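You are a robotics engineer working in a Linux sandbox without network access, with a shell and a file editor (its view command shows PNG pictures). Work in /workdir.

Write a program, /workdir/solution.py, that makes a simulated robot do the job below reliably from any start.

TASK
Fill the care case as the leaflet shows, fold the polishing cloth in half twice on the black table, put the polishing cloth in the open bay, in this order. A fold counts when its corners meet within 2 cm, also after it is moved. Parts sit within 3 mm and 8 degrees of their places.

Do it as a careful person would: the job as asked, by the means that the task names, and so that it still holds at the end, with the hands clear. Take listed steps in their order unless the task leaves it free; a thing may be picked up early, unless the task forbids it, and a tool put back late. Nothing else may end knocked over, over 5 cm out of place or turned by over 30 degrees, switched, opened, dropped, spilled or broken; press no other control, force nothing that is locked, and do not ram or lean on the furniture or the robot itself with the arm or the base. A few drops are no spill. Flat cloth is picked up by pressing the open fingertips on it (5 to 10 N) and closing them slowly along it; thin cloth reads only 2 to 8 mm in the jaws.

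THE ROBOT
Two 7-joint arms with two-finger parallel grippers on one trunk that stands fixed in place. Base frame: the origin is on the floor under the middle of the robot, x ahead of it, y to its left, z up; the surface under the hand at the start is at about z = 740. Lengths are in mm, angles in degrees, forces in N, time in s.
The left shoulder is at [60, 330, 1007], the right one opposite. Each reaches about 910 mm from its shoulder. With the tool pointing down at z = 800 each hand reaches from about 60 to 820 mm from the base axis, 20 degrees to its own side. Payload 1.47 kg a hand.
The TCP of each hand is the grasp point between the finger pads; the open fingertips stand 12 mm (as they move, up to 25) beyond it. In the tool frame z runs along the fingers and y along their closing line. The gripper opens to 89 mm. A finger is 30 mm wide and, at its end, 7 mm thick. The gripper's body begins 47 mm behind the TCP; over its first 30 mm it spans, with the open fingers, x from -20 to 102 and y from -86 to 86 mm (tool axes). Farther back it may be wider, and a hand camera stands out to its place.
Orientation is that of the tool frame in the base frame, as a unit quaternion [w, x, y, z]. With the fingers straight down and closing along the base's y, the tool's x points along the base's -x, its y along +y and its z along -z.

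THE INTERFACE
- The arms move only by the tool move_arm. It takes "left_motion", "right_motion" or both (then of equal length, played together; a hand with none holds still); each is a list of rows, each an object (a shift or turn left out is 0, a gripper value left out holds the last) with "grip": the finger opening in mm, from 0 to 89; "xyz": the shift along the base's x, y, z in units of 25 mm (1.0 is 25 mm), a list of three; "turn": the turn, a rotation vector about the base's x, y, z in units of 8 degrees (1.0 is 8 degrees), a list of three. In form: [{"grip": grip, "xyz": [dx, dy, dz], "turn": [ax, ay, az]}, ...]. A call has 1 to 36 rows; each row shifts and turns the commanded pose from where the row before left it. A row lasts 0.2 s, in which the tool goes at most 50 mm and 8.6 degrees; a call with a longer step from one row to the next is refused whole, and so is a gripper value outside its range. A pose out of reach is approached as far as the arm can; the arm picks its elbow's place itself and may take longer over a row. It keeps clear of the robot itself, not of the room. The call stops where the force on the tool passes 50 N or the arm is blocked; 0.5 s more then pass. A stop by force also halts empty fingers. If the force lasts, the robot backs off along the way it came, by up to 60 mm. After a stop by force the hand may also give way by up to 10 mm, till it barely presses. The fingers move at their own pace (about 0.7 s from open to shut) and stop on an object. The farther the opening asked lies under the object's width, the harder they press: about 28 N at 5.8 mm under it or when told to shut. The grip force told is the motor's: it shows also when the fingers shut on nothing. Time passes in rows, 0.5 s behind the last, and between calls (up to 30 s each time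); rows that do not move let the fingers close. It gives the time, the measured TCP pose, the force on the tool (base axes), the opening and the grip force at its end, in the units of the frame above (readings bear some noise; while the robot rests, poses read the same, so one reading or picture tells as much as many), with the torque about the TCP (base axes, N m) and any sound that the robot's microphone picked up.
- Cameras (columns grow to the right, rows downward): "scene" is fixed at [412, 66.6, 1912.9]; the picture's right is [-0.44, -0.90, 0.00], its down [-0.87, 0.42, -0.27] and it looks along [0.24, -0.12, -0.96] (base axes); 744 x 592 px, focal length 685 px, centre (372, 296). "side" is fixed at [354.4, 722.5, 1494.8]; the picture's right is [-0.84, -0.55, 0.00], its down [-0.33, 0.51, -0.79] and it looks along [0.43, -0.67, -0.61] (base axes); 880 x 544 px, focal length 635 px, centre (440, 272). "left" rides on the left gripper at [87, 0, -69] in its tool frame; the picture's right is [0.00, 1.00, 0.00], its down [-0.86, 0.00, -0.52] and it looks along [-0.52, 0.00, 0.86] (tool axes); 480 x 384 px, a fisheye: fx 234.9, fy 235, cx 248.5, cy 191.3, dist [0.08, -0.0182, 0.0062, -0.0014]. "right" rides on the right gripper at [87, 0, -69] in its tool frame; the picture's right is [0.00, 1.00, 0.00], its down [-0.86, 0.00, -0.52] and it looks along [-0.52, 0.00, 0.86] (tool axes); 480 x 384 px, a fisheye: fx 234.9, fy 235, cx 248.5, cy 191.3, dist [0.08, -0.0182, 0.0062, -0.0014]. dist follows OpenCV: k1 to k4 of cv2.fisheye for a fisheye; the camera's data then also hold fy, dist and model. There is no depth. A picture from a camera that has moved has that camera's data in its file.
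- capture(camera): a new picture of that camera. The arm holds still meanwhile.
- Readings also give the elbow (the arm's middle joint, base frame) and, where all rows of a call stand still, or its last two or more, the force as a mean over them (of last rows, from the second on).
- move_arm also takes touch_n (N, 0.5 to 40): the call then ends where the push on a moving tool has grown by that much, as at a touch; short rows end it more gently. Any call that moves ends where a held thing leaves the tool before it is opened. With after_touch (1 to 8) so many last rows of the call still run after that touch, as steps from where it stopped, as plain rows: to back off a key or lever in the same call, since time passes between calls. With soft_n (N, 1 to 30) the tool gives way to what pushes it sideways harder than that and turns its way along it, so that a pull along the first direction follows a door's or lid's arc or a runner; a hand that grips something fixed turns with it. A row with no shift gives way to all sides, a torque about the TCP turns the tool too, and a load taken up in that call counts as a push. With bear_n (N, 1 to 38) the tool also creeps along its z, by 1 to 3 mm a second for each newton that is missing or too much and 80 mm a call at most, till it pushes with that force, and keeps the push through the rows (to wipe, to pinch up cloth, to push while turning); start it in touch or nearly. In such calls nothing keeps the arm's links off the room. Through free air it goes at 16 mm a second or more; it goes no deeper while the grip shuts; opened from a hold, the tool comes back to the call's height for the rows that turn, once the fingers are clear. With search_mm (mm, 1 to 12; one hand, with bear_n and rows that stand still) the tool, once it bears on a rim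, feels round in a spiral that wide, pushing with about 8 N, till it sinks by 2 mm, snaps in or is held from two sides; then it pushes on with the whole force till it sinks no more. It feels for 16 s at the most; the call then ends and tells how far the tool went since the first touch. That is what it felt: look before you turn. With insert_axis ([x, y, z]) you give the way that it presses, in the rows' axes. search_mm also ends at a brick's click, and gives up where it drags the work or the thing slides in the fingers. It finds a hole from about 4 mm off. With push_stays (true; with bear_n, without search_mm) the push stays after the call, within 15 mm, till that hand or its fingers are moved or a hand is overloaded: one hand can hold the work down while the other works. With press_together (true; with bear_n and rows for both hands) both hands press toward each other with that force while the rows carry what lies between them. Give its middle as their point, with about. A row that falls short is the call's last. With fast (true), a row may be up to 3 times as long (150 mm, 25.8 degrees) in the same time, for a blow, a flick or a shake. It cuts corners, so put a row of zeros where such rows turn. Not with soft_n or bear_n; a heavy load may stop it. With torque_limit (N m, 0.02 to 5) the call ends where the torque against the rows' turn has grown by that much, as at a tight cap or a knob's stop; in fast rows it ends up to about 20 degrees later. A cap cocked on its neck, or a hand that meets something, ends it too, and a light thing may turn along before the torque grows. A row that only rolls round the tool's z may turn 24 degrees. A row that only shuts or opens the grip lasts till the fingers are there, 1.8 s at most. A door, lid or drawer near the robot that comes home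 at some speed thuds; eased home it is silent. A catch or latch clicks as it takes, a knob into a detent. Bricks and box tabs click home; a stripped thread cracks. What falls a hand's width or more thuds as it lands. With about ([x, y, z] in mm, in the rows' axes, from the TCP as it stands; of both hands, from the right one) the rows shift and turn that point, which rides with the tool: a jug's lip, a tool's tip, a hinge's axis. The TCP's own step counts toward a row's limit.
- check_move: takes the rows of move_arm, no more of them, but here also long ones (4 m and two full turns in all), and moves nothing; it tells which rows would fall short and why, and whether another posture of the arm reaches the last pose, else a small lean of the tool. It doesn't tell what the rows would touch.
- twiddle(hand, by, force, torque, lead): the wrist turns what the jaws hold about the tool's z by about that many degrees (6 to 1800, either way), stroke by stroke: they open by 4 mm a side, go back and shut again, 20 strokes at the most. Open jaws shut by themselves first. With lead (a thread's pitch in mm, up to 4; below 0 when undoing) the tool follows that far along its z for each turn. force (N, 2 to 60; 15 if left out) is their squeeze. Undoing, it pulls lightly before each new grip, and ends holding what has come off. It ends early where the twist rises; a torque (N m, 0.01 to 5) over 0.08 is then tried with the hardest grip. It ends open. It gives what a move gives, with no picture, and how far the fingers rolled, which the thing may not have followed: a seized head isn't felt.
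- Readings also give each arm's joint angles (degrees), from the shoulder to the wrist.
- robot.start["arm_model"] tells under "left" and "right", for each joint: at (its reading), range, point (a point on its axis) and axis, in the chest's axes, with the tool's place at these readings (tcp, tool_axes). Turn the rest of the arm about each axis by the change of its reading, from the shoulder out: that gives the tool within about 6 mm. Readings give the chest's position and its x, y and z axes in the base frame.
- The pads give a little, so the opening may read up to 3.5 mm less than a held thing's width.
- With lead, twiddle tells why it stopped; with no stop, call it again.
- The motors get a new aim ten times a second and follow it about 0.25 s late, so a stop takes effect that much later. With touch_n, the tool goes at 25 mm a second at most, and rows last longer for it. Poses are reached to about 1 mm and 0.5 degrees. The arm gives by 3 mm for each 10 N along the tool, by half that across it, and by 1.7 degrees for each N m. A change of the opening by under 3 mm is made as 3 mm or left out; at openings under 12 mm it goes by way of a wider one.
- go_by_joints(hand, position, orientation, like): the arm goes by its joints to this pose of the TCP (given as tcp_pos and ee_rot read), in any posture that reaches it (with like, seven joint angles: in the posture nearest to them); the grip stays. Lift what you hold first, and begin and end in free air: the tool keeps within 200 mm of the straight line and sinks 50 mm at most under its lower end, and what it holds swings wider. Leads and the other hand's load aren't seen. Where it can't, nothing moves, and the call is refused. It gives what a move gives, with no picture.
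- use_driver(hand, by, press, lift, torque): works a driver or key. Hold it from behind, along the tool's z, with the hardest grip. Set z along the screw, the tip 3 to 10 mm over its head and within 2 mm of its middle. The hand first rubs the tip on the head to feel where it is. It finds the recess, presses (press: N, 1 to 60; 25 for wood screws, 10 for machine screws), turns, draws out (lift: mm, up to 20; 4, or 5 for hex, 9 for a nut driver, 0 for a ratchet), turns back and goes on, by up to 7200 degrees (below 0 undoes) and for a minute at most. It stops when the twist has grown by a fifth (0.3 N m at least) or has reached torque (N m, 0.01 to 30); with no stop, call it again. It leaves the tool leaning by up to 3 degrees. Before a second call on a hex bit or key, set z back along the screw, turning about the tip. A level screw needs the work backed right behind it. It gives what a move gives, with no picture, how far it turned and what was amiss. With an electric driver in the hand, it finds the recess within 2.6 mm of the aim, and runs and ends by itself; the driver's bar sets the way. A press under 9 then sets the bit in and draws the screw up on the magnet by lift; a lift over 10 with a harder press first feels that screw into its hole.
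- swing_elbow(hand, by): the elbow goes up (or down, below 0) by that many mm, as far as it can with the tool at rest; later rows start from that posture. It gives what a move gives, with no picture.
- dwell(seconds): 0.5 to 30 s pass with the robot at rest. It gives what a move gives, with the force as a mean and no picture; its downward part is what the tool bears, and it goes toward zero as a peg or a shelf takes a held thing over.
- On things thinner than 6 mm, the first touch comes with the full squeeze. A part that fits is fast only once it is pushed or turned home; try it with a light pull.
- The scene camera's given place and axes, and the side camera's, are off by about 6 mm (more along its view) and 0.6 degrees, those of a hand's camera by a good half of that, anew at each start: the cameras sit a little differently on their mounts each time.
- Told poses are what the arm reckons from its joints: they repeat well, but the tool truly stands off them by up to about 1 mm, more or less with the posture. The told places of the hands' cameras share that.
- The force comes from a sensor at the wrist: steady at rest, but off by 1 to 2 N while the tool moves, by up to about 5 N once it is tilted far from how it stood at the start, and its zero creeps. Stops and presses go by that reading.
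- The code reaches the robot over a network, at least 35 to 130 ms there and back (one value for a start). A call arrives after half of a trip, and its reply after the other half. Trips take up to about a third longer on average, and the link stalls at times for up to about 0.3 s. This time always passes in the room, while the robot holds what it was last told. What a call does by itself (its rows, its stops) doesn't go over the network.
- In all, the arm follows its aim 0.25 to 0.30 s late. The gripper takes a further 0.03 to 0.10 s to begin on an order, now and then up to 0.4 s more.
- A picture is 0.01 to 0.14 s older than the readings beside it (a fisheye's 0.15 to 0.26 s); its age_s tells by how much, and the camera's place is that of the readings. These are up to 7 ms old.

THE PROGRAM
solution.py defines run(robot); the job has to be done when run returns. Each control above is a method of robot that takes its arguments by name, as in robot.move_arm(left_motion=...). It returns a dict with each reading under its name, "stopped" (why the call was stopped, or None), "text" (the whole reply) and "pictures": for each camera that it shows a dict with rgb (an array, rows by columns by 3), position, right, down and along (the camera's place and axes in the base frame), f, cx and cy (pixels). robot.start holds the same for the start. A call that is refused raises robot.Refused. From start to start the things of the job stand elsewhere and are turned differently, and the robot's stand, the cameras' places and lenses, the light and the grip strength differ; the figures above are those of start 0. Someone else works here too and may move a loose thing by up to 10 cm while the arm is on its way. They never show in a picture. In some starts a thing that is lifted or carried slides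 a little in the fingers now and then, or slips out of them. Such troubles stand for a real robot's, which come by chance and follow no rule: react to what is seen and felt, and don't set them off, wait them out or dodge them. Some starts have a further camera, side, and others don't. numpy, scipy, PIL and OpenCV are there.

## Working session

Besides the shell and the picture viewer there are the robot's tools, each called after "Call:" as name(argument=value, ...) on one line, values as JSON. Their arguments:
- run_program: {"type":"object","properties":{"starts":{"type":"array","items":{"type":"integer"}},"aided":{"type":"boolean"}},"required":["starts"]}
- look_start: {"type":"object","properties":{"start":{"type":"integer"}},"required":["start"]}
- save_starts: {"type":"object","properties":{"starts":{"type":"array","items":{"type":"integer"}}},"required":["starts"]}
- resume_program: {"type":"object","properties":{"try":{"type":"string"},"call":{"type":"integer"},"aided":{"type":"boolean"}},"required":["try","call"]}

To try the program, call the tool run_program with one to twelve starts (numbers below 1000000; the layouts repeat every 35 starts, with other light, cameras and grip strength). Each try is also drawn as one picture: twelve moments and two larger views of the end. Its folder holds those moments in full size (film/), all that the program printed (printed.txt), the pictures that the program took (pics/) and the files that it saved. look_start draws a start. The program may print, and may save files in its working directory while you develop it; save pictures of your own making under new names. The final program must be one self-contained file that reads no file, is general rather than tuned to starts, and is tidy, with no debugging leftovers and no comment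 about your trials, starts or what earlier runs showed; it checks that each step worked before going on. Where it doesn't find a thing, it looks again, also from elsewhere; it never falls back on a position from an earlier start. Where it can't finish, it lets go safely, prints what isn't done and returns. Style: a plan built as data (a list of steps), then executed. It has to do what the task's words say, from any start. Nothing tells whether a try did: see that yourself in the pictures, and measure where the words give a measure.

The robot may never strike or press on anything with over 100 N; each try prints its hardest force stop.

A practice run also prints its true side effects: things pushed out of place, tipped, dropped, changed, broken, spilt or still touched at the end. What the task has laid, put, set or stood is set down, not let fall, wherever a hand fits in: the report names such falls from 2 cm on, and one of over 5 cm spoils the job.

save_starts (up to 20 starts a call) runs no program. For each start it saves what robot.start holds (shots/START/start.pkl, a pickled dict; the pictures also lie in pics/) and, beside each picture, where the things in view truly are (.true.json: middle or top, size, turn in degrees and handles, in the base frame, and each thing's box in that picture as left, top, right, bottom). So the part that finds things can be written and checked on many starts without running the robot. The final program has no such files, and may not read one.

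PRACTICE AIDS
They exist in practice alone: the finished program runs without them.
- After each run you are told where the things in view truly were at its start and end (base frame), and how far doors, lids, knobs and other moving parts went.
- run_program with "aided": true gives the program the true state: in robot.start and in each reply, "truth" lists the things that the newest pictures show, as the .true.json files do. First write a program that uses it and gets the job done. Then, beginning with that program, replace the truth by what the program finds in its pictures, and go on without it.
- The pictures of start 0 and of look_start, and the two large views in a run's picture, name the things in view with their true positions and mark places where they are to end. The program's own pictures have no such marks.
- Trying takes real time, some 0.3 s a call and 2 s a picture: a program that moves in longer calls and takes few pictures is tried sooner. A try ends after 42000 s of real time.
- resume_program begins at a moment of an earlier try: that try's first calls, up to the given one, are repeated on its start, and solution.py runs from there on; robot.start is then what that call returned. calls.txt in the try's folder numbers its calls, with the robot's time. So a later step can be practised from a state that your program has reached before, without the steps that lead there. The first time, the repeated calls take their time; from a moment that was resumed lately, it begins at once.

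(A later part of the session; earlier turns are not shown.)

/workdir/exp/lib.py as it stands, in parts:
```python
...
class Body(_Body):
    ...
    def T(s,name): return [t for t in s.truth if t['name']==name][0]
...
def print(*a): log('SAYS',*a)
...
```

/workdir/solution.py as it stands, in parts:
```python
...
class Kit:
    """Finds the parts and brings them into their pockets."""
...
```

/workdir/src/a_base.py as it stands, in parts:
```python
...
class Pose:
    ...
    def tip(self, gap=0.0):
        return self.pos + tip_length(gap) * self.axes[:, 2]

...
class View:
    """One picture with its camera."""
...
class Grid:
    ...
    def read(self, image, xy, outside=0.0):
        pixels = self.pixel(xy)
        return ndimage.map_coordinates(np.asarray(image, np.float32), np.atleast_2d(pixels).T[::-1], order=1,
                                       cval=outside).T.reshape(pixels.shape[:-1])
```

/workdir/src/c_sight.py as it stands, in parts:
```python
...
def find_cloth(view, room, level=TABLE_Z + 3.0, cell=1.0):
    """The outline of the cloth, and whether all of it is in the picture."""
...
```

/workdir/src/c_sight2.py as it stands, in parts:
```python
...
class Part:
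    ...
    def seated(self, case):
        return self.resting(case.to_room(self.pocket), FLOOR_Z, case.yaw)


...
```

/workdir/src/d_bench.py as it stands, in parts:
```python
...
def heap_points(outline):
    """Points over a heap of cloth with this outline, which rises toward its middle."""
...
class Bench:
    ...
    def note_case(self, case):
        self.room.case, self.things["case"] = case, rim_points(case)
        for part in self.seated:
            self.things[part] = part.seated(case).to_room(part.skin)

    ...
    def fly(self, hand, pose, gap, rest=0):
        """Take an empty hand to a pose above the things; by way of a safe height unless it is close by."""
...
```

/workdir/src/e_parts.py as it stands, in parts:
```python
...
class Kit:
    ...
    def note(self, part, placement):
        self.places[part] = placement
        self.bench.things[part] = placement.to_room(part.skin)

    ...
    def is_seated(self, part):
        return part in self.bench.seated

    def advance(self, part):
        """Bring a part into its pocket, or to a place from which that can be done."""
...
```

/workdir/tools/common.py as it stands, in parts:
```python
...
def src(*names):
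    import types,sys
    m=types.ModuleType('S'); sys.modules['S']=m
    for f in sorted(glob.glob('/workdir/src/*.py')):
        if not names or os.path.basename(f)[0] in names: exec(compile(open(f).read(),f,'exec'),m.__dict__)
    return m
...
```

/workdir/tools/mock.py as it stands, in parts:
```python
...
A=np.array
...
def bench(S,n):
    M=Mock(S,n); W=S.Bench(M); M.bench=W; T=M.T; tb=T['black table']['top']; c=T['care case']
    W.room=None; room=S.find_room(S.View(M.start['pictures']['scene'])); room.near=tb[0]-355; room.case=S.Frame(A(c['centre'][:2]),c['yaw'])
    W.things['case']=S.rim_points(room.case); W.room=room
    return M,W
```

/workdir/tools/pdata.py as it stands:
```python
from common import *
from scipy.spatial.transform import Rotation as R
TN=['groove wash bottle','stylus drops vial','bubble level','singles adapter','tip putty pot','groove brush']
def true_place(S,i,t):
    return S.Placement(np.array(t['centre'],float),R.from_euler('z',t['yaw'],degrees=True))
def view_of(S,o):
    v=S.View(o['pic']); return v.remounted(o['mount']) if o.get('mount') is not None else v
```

```bash
cd /workdir; cat src/d_bench.py; cat tools/dry.py; cat tools/t_kit.py; cat build.sh
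```

```text
# ---------------------------------------------------------------- the work place

INSERT_MIDDLE = np.array([0.0, 100.0, INSERT_Z])
CLEAR_Z = 865.0


def rim_points(case):
    """Points along the upper edges of the case's walls and of the divider."""
    edges = [np.linspace([-CASE_HALF[0], y], [CASE_HALF[0], y], 50) for y in DIVIDER_Y + np.array([-0.5, 0.5]) * CASE_WALL]
    for half in (CASE_HALF, CASE_HALF - CASE_WALL):
        corners = half * [[1, 1], [-1, 1], [-1, -1], [1, -1], [1, 1]]
        edges += [np.linspace(a, b, 70) for a, b in itertools.pairwise(corners)]
    return case.to_room(at(np.concatenate(edges), RIM_Z))


def heap_points(outline):
    """Points over a heap of cloth with this outline, which rises toward its middle."""
    if outline is None:
        return np.zeros((0, 3))
    grid = Grid(box_around(outline)[0].xy, 320.0, 10.0)
    inside = cv2.fillPoly(np.zeros(grid.shape, np.uint8), [np.round(grid.pixel(outline)).astype(np.int32)], 1)
    depth = cv2.distanceTransform(inside, cv2.DIST_L2, 3) * grid.cell
    return at(grid.xy, TABLE_Z + np.minimum(1.3 * depth, 58.0))[inside > 0]


class Bench:
    """The robot at the table: what it knows of the room, and ways for the hands that keep clear of it."""

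    def __init__(self, robot):
        self.body = Body(robot)
        self.room = None
        self.things = {}
        self.seated = []
        self.scene_error = np.zeros(3)

    @property
    def missing(self):
        return [part for part in PARTS if part not in self.seated]

    def overlook(self):
        self.body.park()
        view = self.body.look("scene")
        view.pos -= self.scene_error
        return view

    def find_case(self):
        """Find the case, and with it how the right hand's camera truly sits on its mount."""
        body = self.body
        view = self.overlook()
        room = find_room(view)
        room.case = rough = find_case(view, room)
        if rough is None:
            raise Trouble("the case is not in view")
        body.mount["right"] = np.zeros(6)
        target = rough.to_room(INSERT_MIDDLE)
        views = [body.look_from("right", body.viewpoint("right", target, 270.0))]
        near = slide_to_insert(views[0], rough)
        target = near.to_room(INSERT_MIDDLE)
        for turn, distance in ((100.0, 240.0), (0.0, 215.0), (-100.0, 240.0)):
            views.append(body.look_from("right", body.viewpoint("right", target, distance,
                                                                body.outward("right", target) + turn)))
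        case, mount, seen = fit_case(views, near, self.missing, calibrate=True)
        if seen < 0.35:
            raise Trouble("the case's edges do not fit its pictures")
        shift = case.xy - rough.xy
        room.near += shift[0]
        room.leaflet = room.leaflet and Frame(room.leaflet.xy + shift, room.leaflet.yaw)
        self.scene_error -= at(shift, 0.0)
        body.mount["right"], self.room = mount, room
        self.note_case(case)

    def note_case(self, case):
        self.room.case, self.things["case"] = case, rim_points(case)
        for part in self.seated:
            self.things[part] = part.seated(case).to_room(part.skin)

    def follow_case(self, view, least_shift=0.0):
        """Fit the case in a picture of the right hand's; false if it is no longer about where it was."""
        before = self.room.case
        case, _, seen = fit_case([view], before, self.missing)
        if seen > 0.25 and norm(case.to_room(INSERT_MIDDLE) - before.to_room(INSERT_MIDDLE)) >= least_shift:
            self.note_case(case)
        return seen > 0.25

    def check_case(self):
        """Look at the case with the empty right hand, as it slides easily."""
        pose = self.body.viewpoint("right", self.room.case.to_room(INSERT_MIDDLE), 240.0)
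        self.fly("right", pose, OPEN, rest=1)
        if not self.follow_case(self.body.look("right")):
            self.find_case()

    def clearance(self, pose, gap, but=()):
        """How near a hand at this pose comes to the leaflet or to any thing on the table."""
        points = np.concatenate([p for name, p in self.things.items() if name not in but])
        return min(hand_clearance(pose, gap, points), self.room.off_leaflet(hand_points(pose, gap)).min() - 15.0)

    def stances(self, hand, tip, yaws, gap, most_lean=30):
        """The poses that set both fingertips down about a place, the least awkward first.

        The hand leans only about its closing line, so that both fingers stay equally low.
        """
        out = self.body.outward(hand, tip)
        choices = sorted((rank * 4.0 + abs(lean) + abs(wrap(yaw - out)) / 40.0, out + wrap(yaw - out), lean)
                         for rank, yaw in yaws for lean in range(-most_lean, most_lean + 1, 3))
        for _, yaw, lean in choices:
            pose = Pose.by_tip(tip, yaw, lean * heading(yaw), gap).raised(15.0 * np.sin(np.radians(abs(lean))))
            if (self.body.reaches(hand, pose) and self.body.spans(hand, pose.raised(25.0))
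                    and self.clearance(pose, gap) > 3.0):
                yield pose

    def is_clear(self, way, gap):
        return all(self.clearance(a.toward(b, share), gap) > 8.0 for a, b in itertools.pairwise(way)
                   for share in np.linspace(0.05, 0.95, 16))

    def fly(self, hand, pose, gap, rest=0):
        """Take an empty hand to a pose above the things; by way of a safe height unless it is close by."""
        body = self.body
        here = body.aim[hand]
        way = [pose]
        if norm(here.pos[:2] - pose.pos[:2]) > 60.0 or not self.is_clear([here, pose], OPEN):
            start, end = (body.lifted(hand, p, max(CLEAR_Z - p.tip()[2], 0.0)) for p in (here, pose))
            ways = [[start, start.toward(end, 0.5).shifted([-bow, 0.0, 0.0]), end] for bow in (0.0, 70.0, 140.0)]
            way = next((w for w in ways if self.is_clear(w, OPEN)), ways[0]) + way
        body.move({hand: way}, grip=gap, rest=rest)

    def approach(self, poses, gap, height=CLEAR_Z):
        """Bring the hands over these poses at a safe height, then straight down to just above them."""
        body = self.body
        body.rise(poses, height)
        body.move({h: [body.lifted(h, p, height - p.tip()[2]), p.raised(25.0)] for h, p in poses.items()}, grip=gap)
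        body.move({h: p.raised(4.0) for h, p in poses.items()}, speed=80.0)
        for hand, pose in poses.items():
            body.trim(hand, pose.raised(4.0), 1.5)
# dry run of a built solution.py (with exp/lib.py exp/e13.py) on the mock, cloth steps only
from mock import *
import types, tempfile, itertools
for n in map(int,sys.argv[1:]):
    d=tempfile.mkdtemp()+f'/x_start{n}'; os.makedirs(d+'/pics'); os.chdir(d)
    for c in ('scene','left','right','side'): open(f'pics/0_{c}.png','w')
    S=types.ModuleType('S'); sys.modules['S']=S; exec(compile(open('/workdir/solution.py').read(),'src/sol','exec'),S.__dict__)
    def rect(c,h,yaw): return S.Frame(A(c,float),yaw).to_room(A([[-1,1],[1,1],[1,-1],[-1,-1]])*h)
    M,W0=bench(S,n); M.start['truth']=list(M.T.values())
    def fc(s):
        s.room=W0.room; s.things=W0.things; M.bench=s; s.seated=list(S.PARTS); s.note_case(s.room.case)
    S.Bench.find_case=fc; S.Bench.check_case=lambda s:None; S.Kit.take_stock=lambda s:s.places.update(a=1)
    c=A(M.T['polishing cloth']['own_corners'])[:,:2]; m=A(M.T['polishing cloth']['centre'][:2])
    M.poly=A([c[2],c[2]+[-60,60],m+[30,130],m+[-40,130],c[3]+[55,55],c[3],c[3]+[70,-70],c[2]+[-60,-60]])
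    def shape(poly,cs): M.poly=poly; M.T['polishing cloth']['own_corners']=S.at(cs,742).tolist(); M.T['polishing cloth']['centre']=[*poly.mean(0),742]
    def after(name,f):
        g=getattr(S.Cloth,name)
        def h(s,*a):
            r=g(s,*a); f(s,*a); return r
        h.__name__=name; setattr(S.Cloth,name,h)
    def flat(s,*a): p=rect(s.middle,S.CLOTH/2,2); shape(p,p)
    def halve(s): p=rect(s.middle,S.CLOTH/[4,2]-1.5,2); shape(p,p[[1,1,2,2]])
    def slide(s,layers):
        q=layers==4; p=rect(s.expected,S.CLOTH[::-1]/[4 if q else 2,4]-1.5,0 if s.expected[0]<W0.room.near+(80 if q else 150) else 3); shape(p,p[[1,1,1,1]] if q else p[[1,1,0,0]])
    def clamp(s,*a):
        if s.sheet.cover>.4: p=M.poly-[np.clip(M.poly[1,0]-600,6,99)+8,0]; shape(p,p[[1,1,0,0]])
    def quarter(s): p=rect(s.expected,S.CLOTH[::-1]/4-1.5,2); shape(p,p[[1,1,1,1]])
    def bay(s,*a): p=rect(s.bay.xy+[int(os.environ.get('OFF',0)),0],S.CLOTH/4,s.bay.yaw); shape(p,p[[1,1,1,1]])
    def centre(s,*a): p=rect(s.bay.xy,S.CLOTH/4,s.bay.yaw); shape(p,p[[1,1,1,1]])
    def fetch(s): p=rect(s.middle,A([100,100]),20); shape(p,p)
    for k,f in dict(lay=flat,halve=halve,slide_to_edge=slide,clamp=clamp,quarter=quarter,stow=bay,fetch=fetch,centre_in_bay=centre).items(): after(k,f)
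    S.run(M)
    L=[l for l in open('log.txt') if not l.startswith(('  [','  pic'))]
    if os.environ.get('TAIL'): print(''.join(L)[-int(os.environ['TAIL']):])
    print(n,list(dict.fromkeys(l.strip()[:90] for l in L if l.startswith(('SAYS','BUG','ERROR','MIDDLE','LANDINGS'))))[:6],{f'{a}@{b}':v for (a,b),v in M.warn.items() if b not in('profile','away')},flush=True)
from mock import *
from pdata import *
import time
S=src()
for n in (map(int,sys.argv[1:]) if sys.argv[1:] else range(35)):
    M,W=bench(S,n); K=S.Kit(W); T=M.T; t0=time.time()
    view=S.View(M.start['pictures']['scene']); o,_=S.find_cloth(view,W.room,752,3.0)
    if o is not None: K.heap=S.heap_points(o)
    for i,p in enumerate(S.PARTS):
        if TN[i] in T: K.note(p,true_place(S,i,T[TN[i]]))
    out=[]
    M.touch=lambda P:False
    for i,p in enumerate(S.PARTS):
        if p not in K.places: out.append('-'); W.seated.append(p); W.note_case(W.room.case); continue
        for k in range(4):
            try:
                t=K.plan(p); h=t.hand; B=W.body
                hv=K.hovers(t); B.park([S.OTHER[h]])
                for q in hv: W.fly(h,q,89)
                if os.environ.get('H'): print('  ',[(round(q.yaw-t.pick.pose.yaw),round(S.norm(q.lean)),round(S.bearing(q.pos+q.axes@S.CAMERA_AT-t.pick.placement.pos)),round(S.norm(S.unit(q.pos+q.axes@S.CAMERA_AT-t.pick.placement.pos)[:2]),2)) for q in hv])
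                M.but=(p,); sg=B.set_grip; B.set_grip=lambda h,o,**k: sg(h,[t.grip.width-1]); K.take(t); B.set_grip=sg; K.carry(t)
                out.append(f"{h[0]}{t.grip.pitch}{'E' if t.grip.by_ends else ''}/g{t.pick.gap-t.grip.width:.0f}/s{t.put.short:.0f}/y{t.put.pose.yaw-t.pick.pose.yaw:.0f}")
                if t.into_case:
                    K.lower(h,t.put.pose,34,t.put.short or 0.01); K.release(t); W.seated.append(p); W.note_case(W.room.case); break
                K.set_down(t); out[-1]+='>'
            except S.Trouble as e: out.append(str(e)); break
    print(n,round(W.room.near),' '.join(out),{f'{a}@{b}':v for (a,b),v in M.warn.items() if 'low' not in a},f't{M.t:.0f} cpu{time.time()-t0:.0f}',flush=True)
#!/bin/bash
cd /workdir; cat "$@" > solution.py; python3 -m py_compile solution.py
```

```bash
cd /workdir; cat tools/mock.py; cat tools/t_sh.py; python -m pyflakes --version 2>&1 | head -1
```

```text
import sys; sys.path.insert(0,'/workdir/tools')
from common import *
import traceback, json
from scipy.spatial.transform import Rotation as R
A=np.array
class Mock:
    class Refused(Exception): pass
    def __init__(s,S,n):
        s.S=S; s.start=load(n); s.now={k:v for k,v in s.start.items() if k!='pictures'}; s.T=truth(n); s.poly=None; s.bench=None; s.warn={}; s.t=0; s.held=2.5; s.but=()
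        s.p={h:A(s.now[h+'_tcp_pos'],float) for h in S.HANDS}; s.r={h:R.from_quat(np.roll(s.now[h+'_ee_rot'],-1)) for h in S.HANDS}; s.yaw=None
    def w(s,what,v):
        who=[f.name for f in traceback.extract_stack() if 'src/' in f.filename and f.name not in('move','_play','send','<genexpr>','carry','carry_both','press','rise','approach','rub','set_grip','work','follow','<dictcomp>')][-1:]; who=who[0] if who else 'carry'
        k=(what,who); s.warn[k]=max(s.warn.get(k,-1e9),round(float(v)))
    def move_arm(s,left_motion=None,right_motion=None,**o):
        S=s.S; rows={h:m for h,m in zip(S.HANDS,(left_motion,right_motion)) if m}; n=len(next(iter(rows.values()))); assert 1<=n<=36 and all(len(m)==n for m in rows.values()),n
        stopped=None; B=s.bench.body
        if s.yaw is None: s.yaw={h:B.aim[h].yaw for h in S.HANDS}
        for i in range(n):
            for h,m in rows.items():
                d=A(m[i].get('xyz',[0,0,0]))*25; t=A(m[i].get('turn',[0,0,0]))*8; k=3 if o.get('fast') else 1
                if np.linalg.norm(d)>50*k or np.linalg.norm(t)>8.6*k: s.w('ROW too long',max(np.linalg.norm(d),np.linalg.norm(t)))
                s.p[h]=s.p[h]+d; s.r[h]=R.from_rotvec(t,degrees=True)*s.r[h]
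                if 'grip' in m[i]: assert 0<=m[i]['grip']<=89; s.now[h+"_finger_gap"]=max(m[i]["grip"],s.held*(m[0]["grip"]>20 and len(m)>3))
            P={h:S.Pose.of(s.p[h],s.r[h],s.yaw[h]) for h in S.HANDS}; s.yaw={h:P[h].yaw for h in P}
            for h in rows:
                st=B.stretch(h,P[h]); g=s.now[h+'_finger_gap']
                if st>640 or st<200: s.w(h+' stretch',st)
                if abs(P[h].yaw-B.outward(h,P[h].pos))>170: s.w(h+' roll',abs(P[h].yaw-B.outward(h,P[h].pos)))
                if s.bench.room and s.bench.clearance(P[h],g,s.but)<0: s.w(h+' hits',-s.bench.clearance(P[h],g,s.but)); os.environ.get('V') and print('hit',h,P[h].pos.round(),round(P[h].yaw),P[h].lean.round())
                if P[h].tip(g)[2]<736: s.w(h+' low',740-P[h].tip(g)[2])
            if not B.apart(P,s.now['left_finger_gap']): s.w('close',1); os.environ.get('V') and print('close',[(P[h].pos.round(),round(P[h].yaw),P[h].lean.round()) for h in P])
            s.t+=.2
            if 'touch_n' in o and s.touch(P): stopped='as much as was asked'; break
        s.t+=.6
        for h in S.HANDS: s.now[h+'_tcp_pos']=s.p[h].tolist(); s.now[h+'_ee_rot']=np.roll(s.r[h].as_quat(),1).tolist()
        return {**s.now,'stopped':stopped,'text':'','time':s.t}
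    def check_move(s,**k): return {'text':'every row is in reach'}
    def go_by_joints(s,**k): raise s.Refused()
    def touch(s,P): return np.linalg.norm(P['left'].tip()-P['right'].tip())>258
    def capture(s,camera):
        p=dict(s.start['pictures'][camera]); S=s.S
        if camera!='scene':
            M=s.r[camera].as_matrix(); p.update(position=s.p[camera]+M@[87,0,-69],right=M@[0,1,0],down=M@[-.857,0,-.515],along=M@[-.515,0,.857])
        v=S.View(p); H,W=v.rgb.shape[:2]; im=np.zeros((H,W,3),np.uint8)+A([54,49,42],np.uint8)
        ring=np.concatenate([np.linspace(a,b,30) for a,b in zip(s.poly,np.roll(s.poly,-1,0))])
        cv2.fillPoly(im,[(v.project(S.at(ring,743))*16).astype(np.int32)],(190,100,45),cv2.LINE_AA,4); p['rgb']=im
        return {'pictures':{camera:p}}
def bench(S,n):
    M=Mock(S,n); W=S.Bench(M); M.bench=W; T=M.T; tb=T['black table']['top']; c=T['care case']
    W.room=None; room=S.find_room(S.View(M.start['pictures']['scene'])); room.near=tb[0]-355; room.case=S.Frame(A(c['centre'][:2]),c['yaw'])
    W.things['case']=S.rim_points(room.case); W.room=room
    return M,W
from mock import *
from pdata import *
import time
S=src()
for n,i,bs in ((34,0,(0,45,90)),(0,0,(0,45)),(10,0,(0,90)),(10,1,(0,)),(2,0,(90,))):
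  for b in bs:
    M,W=bench(S,n); K=S.Kit(W); T=M.T; B=W.body
    view=S.View(M.start['pictures']['scene']); o,_=S.find_cloth(view,W.room,752,3.0); K.heap=S.heap_points(o)
    for j,p in enumerate(S.PARTS):
        if TN[j] in T and j>=i: K.note(p,true_place(S,j,T[TN[j]]))
    p=S.PARTS[i]; keep=K.places[p]; B.park(); M.touch=lambda P:False; M.but=(p,)
    bb=S.bearing(keep.pos[:2]-[60,330])+b; xy=keep.pos[:2]+S.heading(bb)*(p.height/2+p.half[0])
    K.note(p,p.resting(xy,740.,bb+90,90)); out=[]
    for k in range(4):
        pl=K.places[p]; picks=[g.pitch for g in K.grips(p,S.ALL_PITCHES) if K.stance('left',g,pl,True)]
        t=K.plan(p); out.append((pl.pos[:2].round().tolist(),round(S.norm(pl.pos[:2]-[60,330])),picks,t and t.grip.pitch,round(min(np.linalg.norm(W.things[q][:,None,:2]-W.things[p][::9,:2],axis=-1).min() for q in W.things if q is not p))))
        if t: break
        try:
            hv=K.hovers('left',p,None); K.shove('left',p); out.append(('shoved',round(S.norm(B.aim['left'].lean)))); K.note(p,S.replace(pl,pos=S.at(K.lost_at,pl.pos[2])))
        except S.Trouble as e: out.append(str(e)); break
    print(n,p.name,b,out,M.warn)
python3.13: No module named pyflakes
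```

```bash
cd /workdir; cat > tools/t_adv.py <<'E'
# whole kit phase on the mock with a stubbed vision and simple touch
from mock import *
from pdata import *
import time
S=src()
for n in (map(int,sys.argv[1:]) if sys.argv[1:] else range(35)):
    M,W=bench(S,n); K=S.Kit(W); T=M.T; t0=time.time(); B=W.body
    M.poly=A([[0,0],[1,0],[1,1.]])
    view=S.View(M.start['pictures']['scene']); o,_=S.find_cloth(view,W.room,752,3.0)
    if o is not None: K.heap=S.heap_points(o)
    for i,p in enumerate(S.PARTS):
        if TN[i] in T: K.note(p,true_place(S,i,T[TN[i]]))
    out=[]
    W.follow_case=lambda *a:True
    def measure(hand,part,hovers):
        for q in hovers: W.fly(hand,q,89,rest=1)
        return True
    K.measure=measure
    cur=[None]; extra=float(os.environ.get('HIGH',0))
    def touch(P):
        names=[f.name for f in traceback.extract_stack()]
        if 'press_on' in names: return P['right'].tip()[2]<=S.FLOOR_Z+cur[0].height+extra+1.5
        return False
    M.touch=touch
    sg=B.set_grip
    def set_grip(h,o,**k):
        names=[f.name for f in traceback.extract_stack()]
        return sg(h,[o[0]+5] if 'take' in names else o,**k)
    B.set_grip=set_grip
    lo=K.lower; K.lower=lambda h,p,a,short=0.:lo(h,p,a,short or .01)
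    for i,p in enumerate(S.PARTS):
        if p not in K.places: out.append('-'); W.seated.append(p); W.note_case(W.room.case); continue
        cur[0]=p; M.but=(p,)
        for k in range(4):
            if K.is_seated(p): break
            try: K.advance(p)
            except S.Trouble as e: out.append(str(e)); break
        out.append(f'{p.name[:4]}:{k}{"" if K.is_seated(p) else "!"}')
    print(n,' '.join(out),{f'{a}@{b}':v for (a,b),v in M.warn.items() if 'low' not in a},f't{M.t:.0f} cpu{time.time()-t0:.0f}',flush=True)
E
cd tools; (timeout 500 python t_adv.py $(seq 0 17) > /tmp/adv1.txt 2>&1 &) ; timeout 500 python t_adv.py $(seq 18 34) > /tmp/adv2.txt 2>&1; sleep 5; cat /tmp/adv1.txt /tmp/adv2.txt
```

```text
0 wash:3! drop:3! bubb:3! sing:2 putt:1 groo:2 {} t588 cpu100
1 wash:2 drop:2 bubb:3! sing:2 putt:2 groo:2 {'left roll@park': 174} t457 cpu114
2 wash:2 drop:2 bubb:3! sing:2 putt:1 groo:2 {'right hits@take': 0} t410 cpu116
3 wash:2 drop:2 bubb:3! sing:2 putt:2 groo:2 {'left roll@park': 175, 'left hits@advance': 0} t430 cpu128
18 wash:2 drop:2 bubb:3! sing:1 putt:2 groo:2 {} t374 cpu109
19 wash:1 drop:1 bubb:3! sing:2 putt:2 groo:1 {} t362 cpu117
20 wash:1 drop:2 bubb:3! sing:2 putt:1 groo:2 {} t402 cpu117
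21 wash:2 drop:1 bubb:3! sing:2 putt:2 groo:2 {} t418 cpu104
```

```bash
cd /workdir; grep -n "^PARTS" -B32 -A14 src/c_sight*.py | sed -n 1,80p; cd tools; python - <<'E'
s=open('t_adv.py').read()
s=s.replace("    lo=K.lower;","""    po=K.press_on
    def press_on(*a):
        h=po(*a); out.append(f'[{h:.1f}]'); return extra if abs(h-extra)<5 else h
    K.press_on=press_on
    lo=K.lower;""")
open('t_adv.py','w').write(s)
E
(HIGH=4 timeout 300 python t_adv.py 19 > /tmp/adv1.txt 2>&1 &) ; timeout 300 python t_adv.py 0 1 ; cat /tmp/adv1.txt; uptime
```

```text
src/c_sight2.py-70-        return {band[4] for band in self.bands} - {BLACK}
src/c_sight2.py-71-
src/c_sight2.py-72-    @cached_property
src/c_sight2.py-73-    def half(self):
src/c_sight2.py-74-        radius = max(band[2] for band in self.bands)
src/c_sight2.py-75-        return np.array([self.long or radius, radius])
src/c_sight2.py-76-
src/c_sight2.py-77-    def ring(self, height, radius, count=24):
src/c_sight2.py-78-        ways = heading(np.arange(count) * 360.0 / count).T
src/c_sight2.py-79-        if self.long:
src/c_sight2.py-80-            ways = ways / np.abs(ways).max(1, keepdims=True)
src/c_sight2.py-81-        return at(ways * (self.half + radius - self.half[1]), height - self.height / 2)
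src/c_sight2.py-82-
src/c_sight2.py-83-    @cached_property
src/c_sight2.py-84-    def hulls(self):
src/c_sight2.py-85-        return np.array([np.concatenate([self.ring(z0, r0), self.ring(z1, r1)]) for z0, z1, r0, r1, _ in self.bands])
src/c_sight2.py-86-
src/c_sight2.py-87-    @cached_property
src/c_sight2.py-88-    def skin(self):
src/c_sight2.py-89-        return np.concatenate([self.ring(z0 + share * (z1 - z0), r0 + share * (r1 - r0), 32) for z0, z1, r0, r1, _ in self.bands
src/c_sight2.py-90-                               for share in np.linspace(0.0, 1.0, 2 + int((z1 - z0) / 10.0))])
src/c_sight2.py-91-
src/c_sight2.py-92-    def resting(self, xy, level, yaw=0.0, tilt=0.0):
src/c_sight2.py-93-        """The part on a level support: upright, on its side or upside down."""
src/c_sight2.py-94-        rot = Rotation.from_euler("xz", [tilt, yaw], degrees=True)
src/c_sight2.py-95-        return Placement(at(xy, level - rot.apply(self.skin)[:, 2].min()), rot)
src/c_sight2.py-96-
src/c_sight2.py-97-    def seated(self, case):
src/c_sight2.py-98-        return self.resting(case.to_room(self.pocket), FLOOR_Z, case.yaw)
src/c_sight2.py-99-
src/c_sight2.py-100-
src/c_sight2.py-101-# In the order of the leaflet, each with its pocket's place in the case.
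src/c_sight2.py:102:PARTS = [
src/c_sight2.py-103-    Part("wash bottle", (-70.0, 130.0), ((0, 22, 17, 17, BLUE), (22, 65, 17, 17, WHITE), (65, 68, 17, 17, BLUE),
src/c_sight2.py-104-                                         (68, 78, 17, 11, BLUE), (78, 97.9, 11, 11, WHITE),
src/c_sight2.py-105-                                         (97.9, 98, 11, 11, WHITE)), 44.0),
src/c_sight2.py-106-    Part("drops vial", (-79.8, 66.2), ((0, 14, 11, 11, BROWN), (14, 38, 11, 11, WHITE), (38, 42, 11, 11, BROWN),
src/c_sight2.py-107-                                       (42, 48, 11, 8, BROWN), (48, 59.9, 9, 9, BLACK),
src/c_sight2.py-108-                                       (59.9, 60, 9, 9, BLACK)), 26.0),
src/c_sight2.py-109-    Part("bubble level", (0.0, 130.0), ((0, 31.8, 21, 21, BRASS), (31.8, 31.9, 20.5, 20.5, BRASS),
src/c_sight2.py-110-                                        (31.9, 32, 17, 17, LIME)), 19.0),
src/c_sight2.py-111-    Part("singles adapter", (70.0, 130.0), ((0, 22, 19, 19, STEEL), (22, 27, 19, 11, STEEL), (27, 37.8, 11, 11, STEEL),
src/c_sight2.py-112-                                            (37.8, 37.9, 10.5, 10.5, STEEL), (37.9, 38, 3.5, 3.5, BLACK)), 28.0,
src/c_sight2.py-113-         most_pitch=16.0),
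src/c_sight2.py-114-    Part("putty pot", (78.0, 66.2), ((0, 6, 14, 14, WHITE), (6, 24, 14, 14, AMBER), (24, 39.9, 14, 14, WHITE),
src/c_sight2.py-115-                                     (39.9, 40, 14, 14, WHITE)), 27.0),
src/c_sight2.py-116-    Part("groove brush", (0.0, 66.2), ((0, 10, 12, 12, BLACK), (10, 37.9, 13, 13, GREEN),
0 [-7.0] [-7.0] [-7.0] [-7.0] wash:3! [-7.0] [-7.0] [-7.0] [-7.0] drop:3! [-7.0] [-7.0] [-7.0] bubb:3! [-2.3] sing:2 [-2.3] putt:1 [-7.0] [-7.0] [-2.3] [-2.3] groo:2 {} t588 cpu96
1 [-7.0] [-2.3] wash:2 [-2.3] drop:2 [-7.0] [-7.0] [-7.0] bubb:3! [-7.0] [-2.3] sing:2 [-2.3] putt:2 [-2.3] [-2.3] groo:2 {'left roll@park': 174} t457 cpu122
19 [2.4] [2.4] [2.4] [2.4] [2.4] [2.4] [2.4] [2.4] [2.4] [2.4] [2.4] [2.4] wash:3! [2.4] [2.4] [2.4] [2.4] [2.4] [2.4] [2.4] [2.4] [2.4] [2.4] [2.4] [2.4] drop:3! [-2.3] bubb:2 [2.4] [2.4] [2.4] [2.4] [2.4] [2.4] [2.4] [2.4] [2.4] sing:3! [2.4] [2.4] [2.4] [2.4] [2.4] [2.4] [2.4] [2.4] [2.4] putt:3! [2.4] [2.4] [2.4] [2.4] [2.4] [2.4] [2.4] [2.4] [2.4] [2.4] [2.4] [2.4] [2.4] [2.4] [2.4] [2.4] [2.4] [2.4] [2.4] [2.4] [2.4] [2.4] [2.4] [2.4] groo:3! {} t977 cpu193
 11:33:26 up 1 day,  9:23,  0 users,  load average: 1.84, 1.87, 1.15
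```

```bash
cd /workdir; cat exp/lib.py exp/e13.py exp/v24.py; ls runs/025*/ | head -30; d=$(ls -d runs/025*/ | head -1); head -c 1500 $d/calls.txt 2>/dev/null || find runs/025* -name calls.txt | head -1 | xargs head -c 1500
```

```text
import time, sys, os, pickle, traceback, json
LOG=open('log.txt','w'); T0=time.time()
START=int(os.getcwd().split('start')[-1].split('_')[0]) if 'start' in os.getcwd() else 0
def log(*a): print(*a,file=LOG,flush=True)
def r0(a,n=0): return np.round(np.asarray(a,float),n).astype(int if n==0 else float).tolist()
_Body=Body
class Body(_Body):
    k=0
    def T(s,name): return [t for t in s.truth if t['name']==name][0]
    def __init__(s,robot):
        if 'arm_model' not in robot.start:
            robot.start['arm_model']={h:{'point':[np.array([60.,SIDE[h]*330,0])]} for h in HANDS}
        super().__init__(robot); s.truth=robot.start.get('truth',[]); s.verbose=True
    def note(s,r):
        if 'truth' in r: s.truth=list({t['name']:t for t in s.truth+r['truth']}.values())
    def corners(s): return np.array(s.T('polishing cloth')['own_corners'])
    def cl(s):
        try: t=s.T('polishing cloth'); return f"{r0(t['own_corners'])} {t['lies_open']}"
        except Exception: return ''
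    def send(s,rows,**kw):
        st=super().send(rows,**kw); n=s.now; s.note(n)
        extra=[l for l in n['text'].split('\n') if not l.startswith(('left_','right_','time','chest')) and 'allow a turn' not in l]
        who=[f.name for f in traceback.extract_stack()[:-1] if f.name not in('move','set_grip','_play','<genexpr>','g','press','rub','carry_both')][-1]
        log(f"  [{n['time']:.1f} r{time.time()-T0:.0f}] {who}",*[f"{h[0]} {r0(n[h+'_tcp_pos'],1)} y{s.measured(h).yaw:.0f} l{norm(s.measured(h).lean):.0f} F{n[h+'_force']} g{n[h+'_finger_gap']} J{r0(n[h+'_joint angles'])}".replace(', ',',') for h in rows],' '.join(extra)[:170],s.cl() if s.verbose else '')
        return st
    def look(s,camera,tag=''):
        r=s.robot.capture(camera=camera); s.note(r); s.k+=1
        p=r['pictures'][camera]
        tag=tag or [f.name for f in traceback.extract_stack()[:-1] if f.name not in('look_from','g')][-1]
        os.makedirs('obs',exist_ok=True)
        pickle.dump(dict(pic={k:v for k,v in p.items() if k!='rgb'},file=sorted(f for f in os.listdir('pics') if f.endswith(camera+'.png'))[-1],cam=camera,tag=tag,truth=s.truth,now={k:v for k,v in s.now.items() if k not in('pictures','truth','text','arm_model')},mount=s.mount.get(camera)),open(f'obs/{s.k:03d}.pkl','wb'))
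        log(f'  pic {s.k} {camera} {tag}')
        v=View(p)
        return v.remounted(s.mount[camera]) if camera in HANDS else v
def yaw_for(B,h,xy,close_dir,prefer=None):
    if prefer is None: prefer=B.outward(h,xy)
    return prefer+wrap(bearing(close_dir)+90-prefer,180)
def home(h): return Pose(np.array([400.,SIDE[h]*450,960.]),SIDE[h]*20)
SIZES={'groove wash bottle':(34,98),'stylus drops vial':(22,60),'bubble level':(42,32),'singles adapter':(38,38),'tip putty pot':(28,40),'groove brush':(26,38)}
def clear_parts(B,ylim=400):
    tb=B.T('black table')['top']; h='left'; lim=ylim
    spots=[np.array([tb[0]-325+k*70,tb[1]+y]) for y in (600,530) for k in range(6)]
    for n,(d,ht) in list(SIZES.items())*2:
        try: t=B.T(n)
        except IndexError: continue
        if t['centre'][1]>lim or t['centre'][2]<740: continue
        if t.get('tilt',0)>20: ht=30
        if not [p for p in spots if p[0]<720 and all(norm(p-u['centre'][:2])>62 for u in B.truth if u['name'] in SIZES)] or t['centre'][1]>tb[1]+500: continue
        yaw=yaw_for(B,h,t['centre'],across(heading(t['yaw']))) if 'brush' in n else B.outward(h,t['centre'])
        g=B.reaching(h,at(t['centre'],740+max(ht-45,8)),yaw,d)
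        try:
            B.move({h:[B.reaching(h,g.tip()+[0,0,110],yaw),g]},speed=240,grip=d+25); B.set_grip(h,[d-6])
            free=[p for p in spots if p[0]<720 and all(norm(p-u['centre'][:2])>62 for u in B.truth if u['name'] in SIZES)]
            q=replace(g,pos=at(free[0],g.pos[2]+2))
            B.move({h:[B.reaching(h,g.tip()+[0,0,110],yaw),q.at_height(880),q]},speed=240)
        except Trouble as e: log('clear',n,e)
        B.set_grip(h,[d+20]); B.move({h:B.reaching(h,at(B.aim[h].pos,880),B.aim[h].yaw)},speed=240); B.look('scene','cleared')
TN=['groove wash bottle','stylus drops vial','bubble level','singles adapter','tip putty pot','groove brush']
def wrapm(cls,name,after):
    f=getattr(cls,name)
    def g(s,*a,**k):
        r=f(s,*a,**k); after(s,r,*a); return r
    g.__name__=name; setattr(cls,name,g)
_print=print
def log(*a): _print(*a,file=LOG,flush=True)
def print(*a): log('SAYS',*a)
_run=globals().get('run')
def run(robot):
    try: experiment(Body(robot)) if 'experiment' in globals() else _run(robot)
    except Exception: log('ERROR',traceback.format_exc()); _print('ERROR')
def spread_(B):
    c=B.corners(); return r0([norm(c[i]-c[j]) for i,j in ((0,1),(1,2),(2,3),(3,0),(0,2),(1,3))])
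def which(B,xy):
    d=np.linalg.norm(B.corners()[:,:2]-xy[:2],axis=1); return f"c{d.argmin()}/{d.min():.0f}"
def hs(B,g): return g and [f"{h[0]}:{which(B,x.pose.tip())} c{x.cost}{'+' if x.way>0 else '-'} l{norm(x.pose.lean):.0f}" for h,x in g.holds.items()]+list(g.aside)
def state(B):
    t=B.T('polishing cloth'); return f"true {spread_(B)} open {t['lies_open']} top {t['top_z']} t{B.now['time']:.0f} r{time.time()-T0:.0f}"
def rel(B,tag):
    c=B.corners(); log(tag,'rel',r0(c-c.mean(0)),'max',max(spread_(B)))
def pairs(B):
    c=B.corners(); k=np.argsort([norm(c[0]-c[j]) for j in range(4)]); o=[]
    for a,b in (k[:2],k[2:]):
        a,b=(a,b) if c[a][2]>c[b][2] else (b,a); o.append((int(c[a][1]),r0(c[a]-c[b])))
    log('PAIRS top-bottom',sorted(o))
def safe(f):
    def h(*a):
        try: f(*a)
        except Exception as e: log('  LOGERR',repr(e))
    return h
def W(cls,name,f): wrapm(cls,name,safe(f))
def seen(s,r):
    log('SEEN',r0(sides_of(r.whole_tips)),'D',round(r.shear),round(r.cover,2),state(s.body))
    if s.layers==2: pairs(s.body)
    if s.layers==4: rel(s.body,'Q')
W(Cloth,'choose_grasp',lambda s,r:log('CHOSE',hs(s.body,r)))
W(Cloth,'pinch',lambda s,r,p,*a:log('  PINCH',r0(a,1),[s.body.gap(h) for h in p]))
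W(Cloth,'hang',lambda s,r,t:log('HANG',round(r),[s.body.gap(h) for h in HANDS]))
W(Cloth,'smooth',lambda s,r:log('SMOOTHED patience',s.patience))
W(Cloth,'fetch',lambda s,r:log('FETCH'))
W(Cloth,'rub',lambda s,r,g,st,f:f==3.0 and log('PULL',[r0(p.tip()[:2]-s.middle) for p in st[0][1].values()]))
W(Cloth,'clamp_lean',lambda s,r,g:log('LEAN',r,list(g)))
W(Cloth,'clamp',lambda s,r,c,e:log('CLAMP',r,{h:(r0(v),s.body.gap(h)) for h,v in c[r[0]].items()},r0(s.body.corners()-[s.bench.room.near,s.lane,740])))
W(Cloth,'far_end',lambda s,r,*a:log('FAR',r0(r,1),r0(s.body.corners(),1),r0(s.body.aim['right'].tip())))
W(Cloth,'landings',lambda s,r,*a:log('LANDINGS',[(a,r0(bearing(b)-s.bay.yaw),r0(c[-1].yaw),r0(c[-1].lean)) for a,b,c in r]))
W(Cloth,'slide_to_edge',lambda s,r,*a:log('SLID',a))
W(Cloth,'survey',seen)
W(Cloth,'halve',lambda s,r:log('OPEN SIDE',s.open_side))
W(Bench,'find_case',lambda s,r:log('CASE',r0(s.room.case.xy-s.body.T('care case')['centre'][:2],1),'near',round(s.room.near,1),s.body.T('black table')['top'][0]-355))
_attempt=attempt
class Timeout(BaseException): pass
def attempt(action,name,*rem):
    fn=getattr(getattr(action,'func',action),'__name__','')
    if time.time()-T0>LIMIT and fn in('advance','open_out','halve','slide_to_edge'): raise Timeout
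    def a():
        try: return action()
        except Trouble: raise
        except Exception: log('BUG',traceback.format_exc()); raise
    r=_attempt(a,name,*rem)
    if fn in('advance','halve','quarter','stow','centre_in_bay','take_stock'): log('DID',name,f't{BB.now["time"]:.0f} r{time.time()-T0:.0f}')
    if fn in('overhangs',) and r: log('OVERHANGS',r0(CC.corners-[CC.bench.room.near,CC.lane]),'true',r0(BB.corners()-[CC.bench.room.near,CC.lane,740]),'near',round(CC.bench.room.near,1))
    return r
_cinit=Cloth.__init__
def cinit(s,bench):
    global CC,BB
    _cinit(s,bench); CC=s; BB=bench.body
Cloth.__init__=cinit
_oo=Cloth.open_out
def open_out(s):
    if not hasattr(s,'told'): s.told=log('MIDDLE',r0(s.middle),'lane',r0(s.lane),'bay',r0(s.bay.xy),r0(s.bay.yaw))
    _oo(s)
Cloth.open_out=open_out
_run2=run
def run(robot):
    try: _run2(robot)
    except Timeout: log('TIME')
LIMIT=6500
runs/025_start169/:
calls.txt
film
film.png
log.txt
obs
pics
printed.txt
solution.py

runs/025_start170/:
calls.txt
film
film.png
log.txt
obs
pics
printed.txt
solution.py

runs/025_start172/:
calls.txt
film
film.png
log.txt
obs
pics
printed.txt
solution.py

1 6.6 s move_arm
2 7.8 s go_by_joints
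3 7.9 s capture
4 10.3 s move_arm
5 10.4 s capture
6 14.5 s move_arm
7 14.6 s capture
8 18.5 s move_arm
9 18.6 s capture
10 22.5 s move_arm
11 22.6 s capture
12 26.1 s move_arm
13 27.4 s go_by_joints
14 27.5 s capture
15 31.0 s move_arm
16 31.1 s capture
17 34.1 s move_arm
18 34.3 s capture
19 39.5 s move_arm
20 39.6 s capture
21 43.9 s move_arm
22 44.1 s capture
23 47.1 s move_arm
24 48.1 s move_arm
25 51.4 s move_arm
26 52.6 s move_arm
27 54.1 s move_arm
28 57.0 s move_arm
29 57.8 s move_arm
30 59.0 s move_arm
31 60.0 s move_arm
32 61.9 s move_arm
33 63.0 s move_arm
34 64.8 s move_arm
35 66.9 s move_arm
36 70.3 s move_arm
37 74.8 s move_arm
38 75.0 s capture
39 79.3 s move_arm
40 79.4 s capture
41 82.3 s move_arm
42 83.3 s move_arm
43 84.4 s move_arm
44 87.7 s move_arm
45 89.5 s move_arm
46 91.0 s move_arm
47 95.1 s move_arm
48 95.2 s capture
49 96.5 s move_arm
50 97.6 s move_arm
51 98.7 s move_arm
52 101.3 s move_arm
53 102.4 s move_arm
54 104.2 s move_arm
55 106.7 s move_arm
56 106.9 s capture
57 113.0 s move_arm
58 113.2 s capture
59 117.1 s move_arm
60 117.3 s capture
61 123.3 s move_arm
62 124.4 s move_arm
63 125.4 s move_arm
64 128.2 s move_arm
65 129.7 s move_arm
66 131.2 s move_arm
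67 133.4 s move_arm
68 134.4 s move_arm
69 135.9 s move_arm
70 137.2 s move_arm
71 139.2 s move_arm
72 140.5 s move_arm
73 142.1 s move_arm
74 142.3 s capture
75 149.5 s move_arm
76 149.7 s capture
77 153.5 s move_arm
78 153.7 s capture
79 160.1 s mov
```

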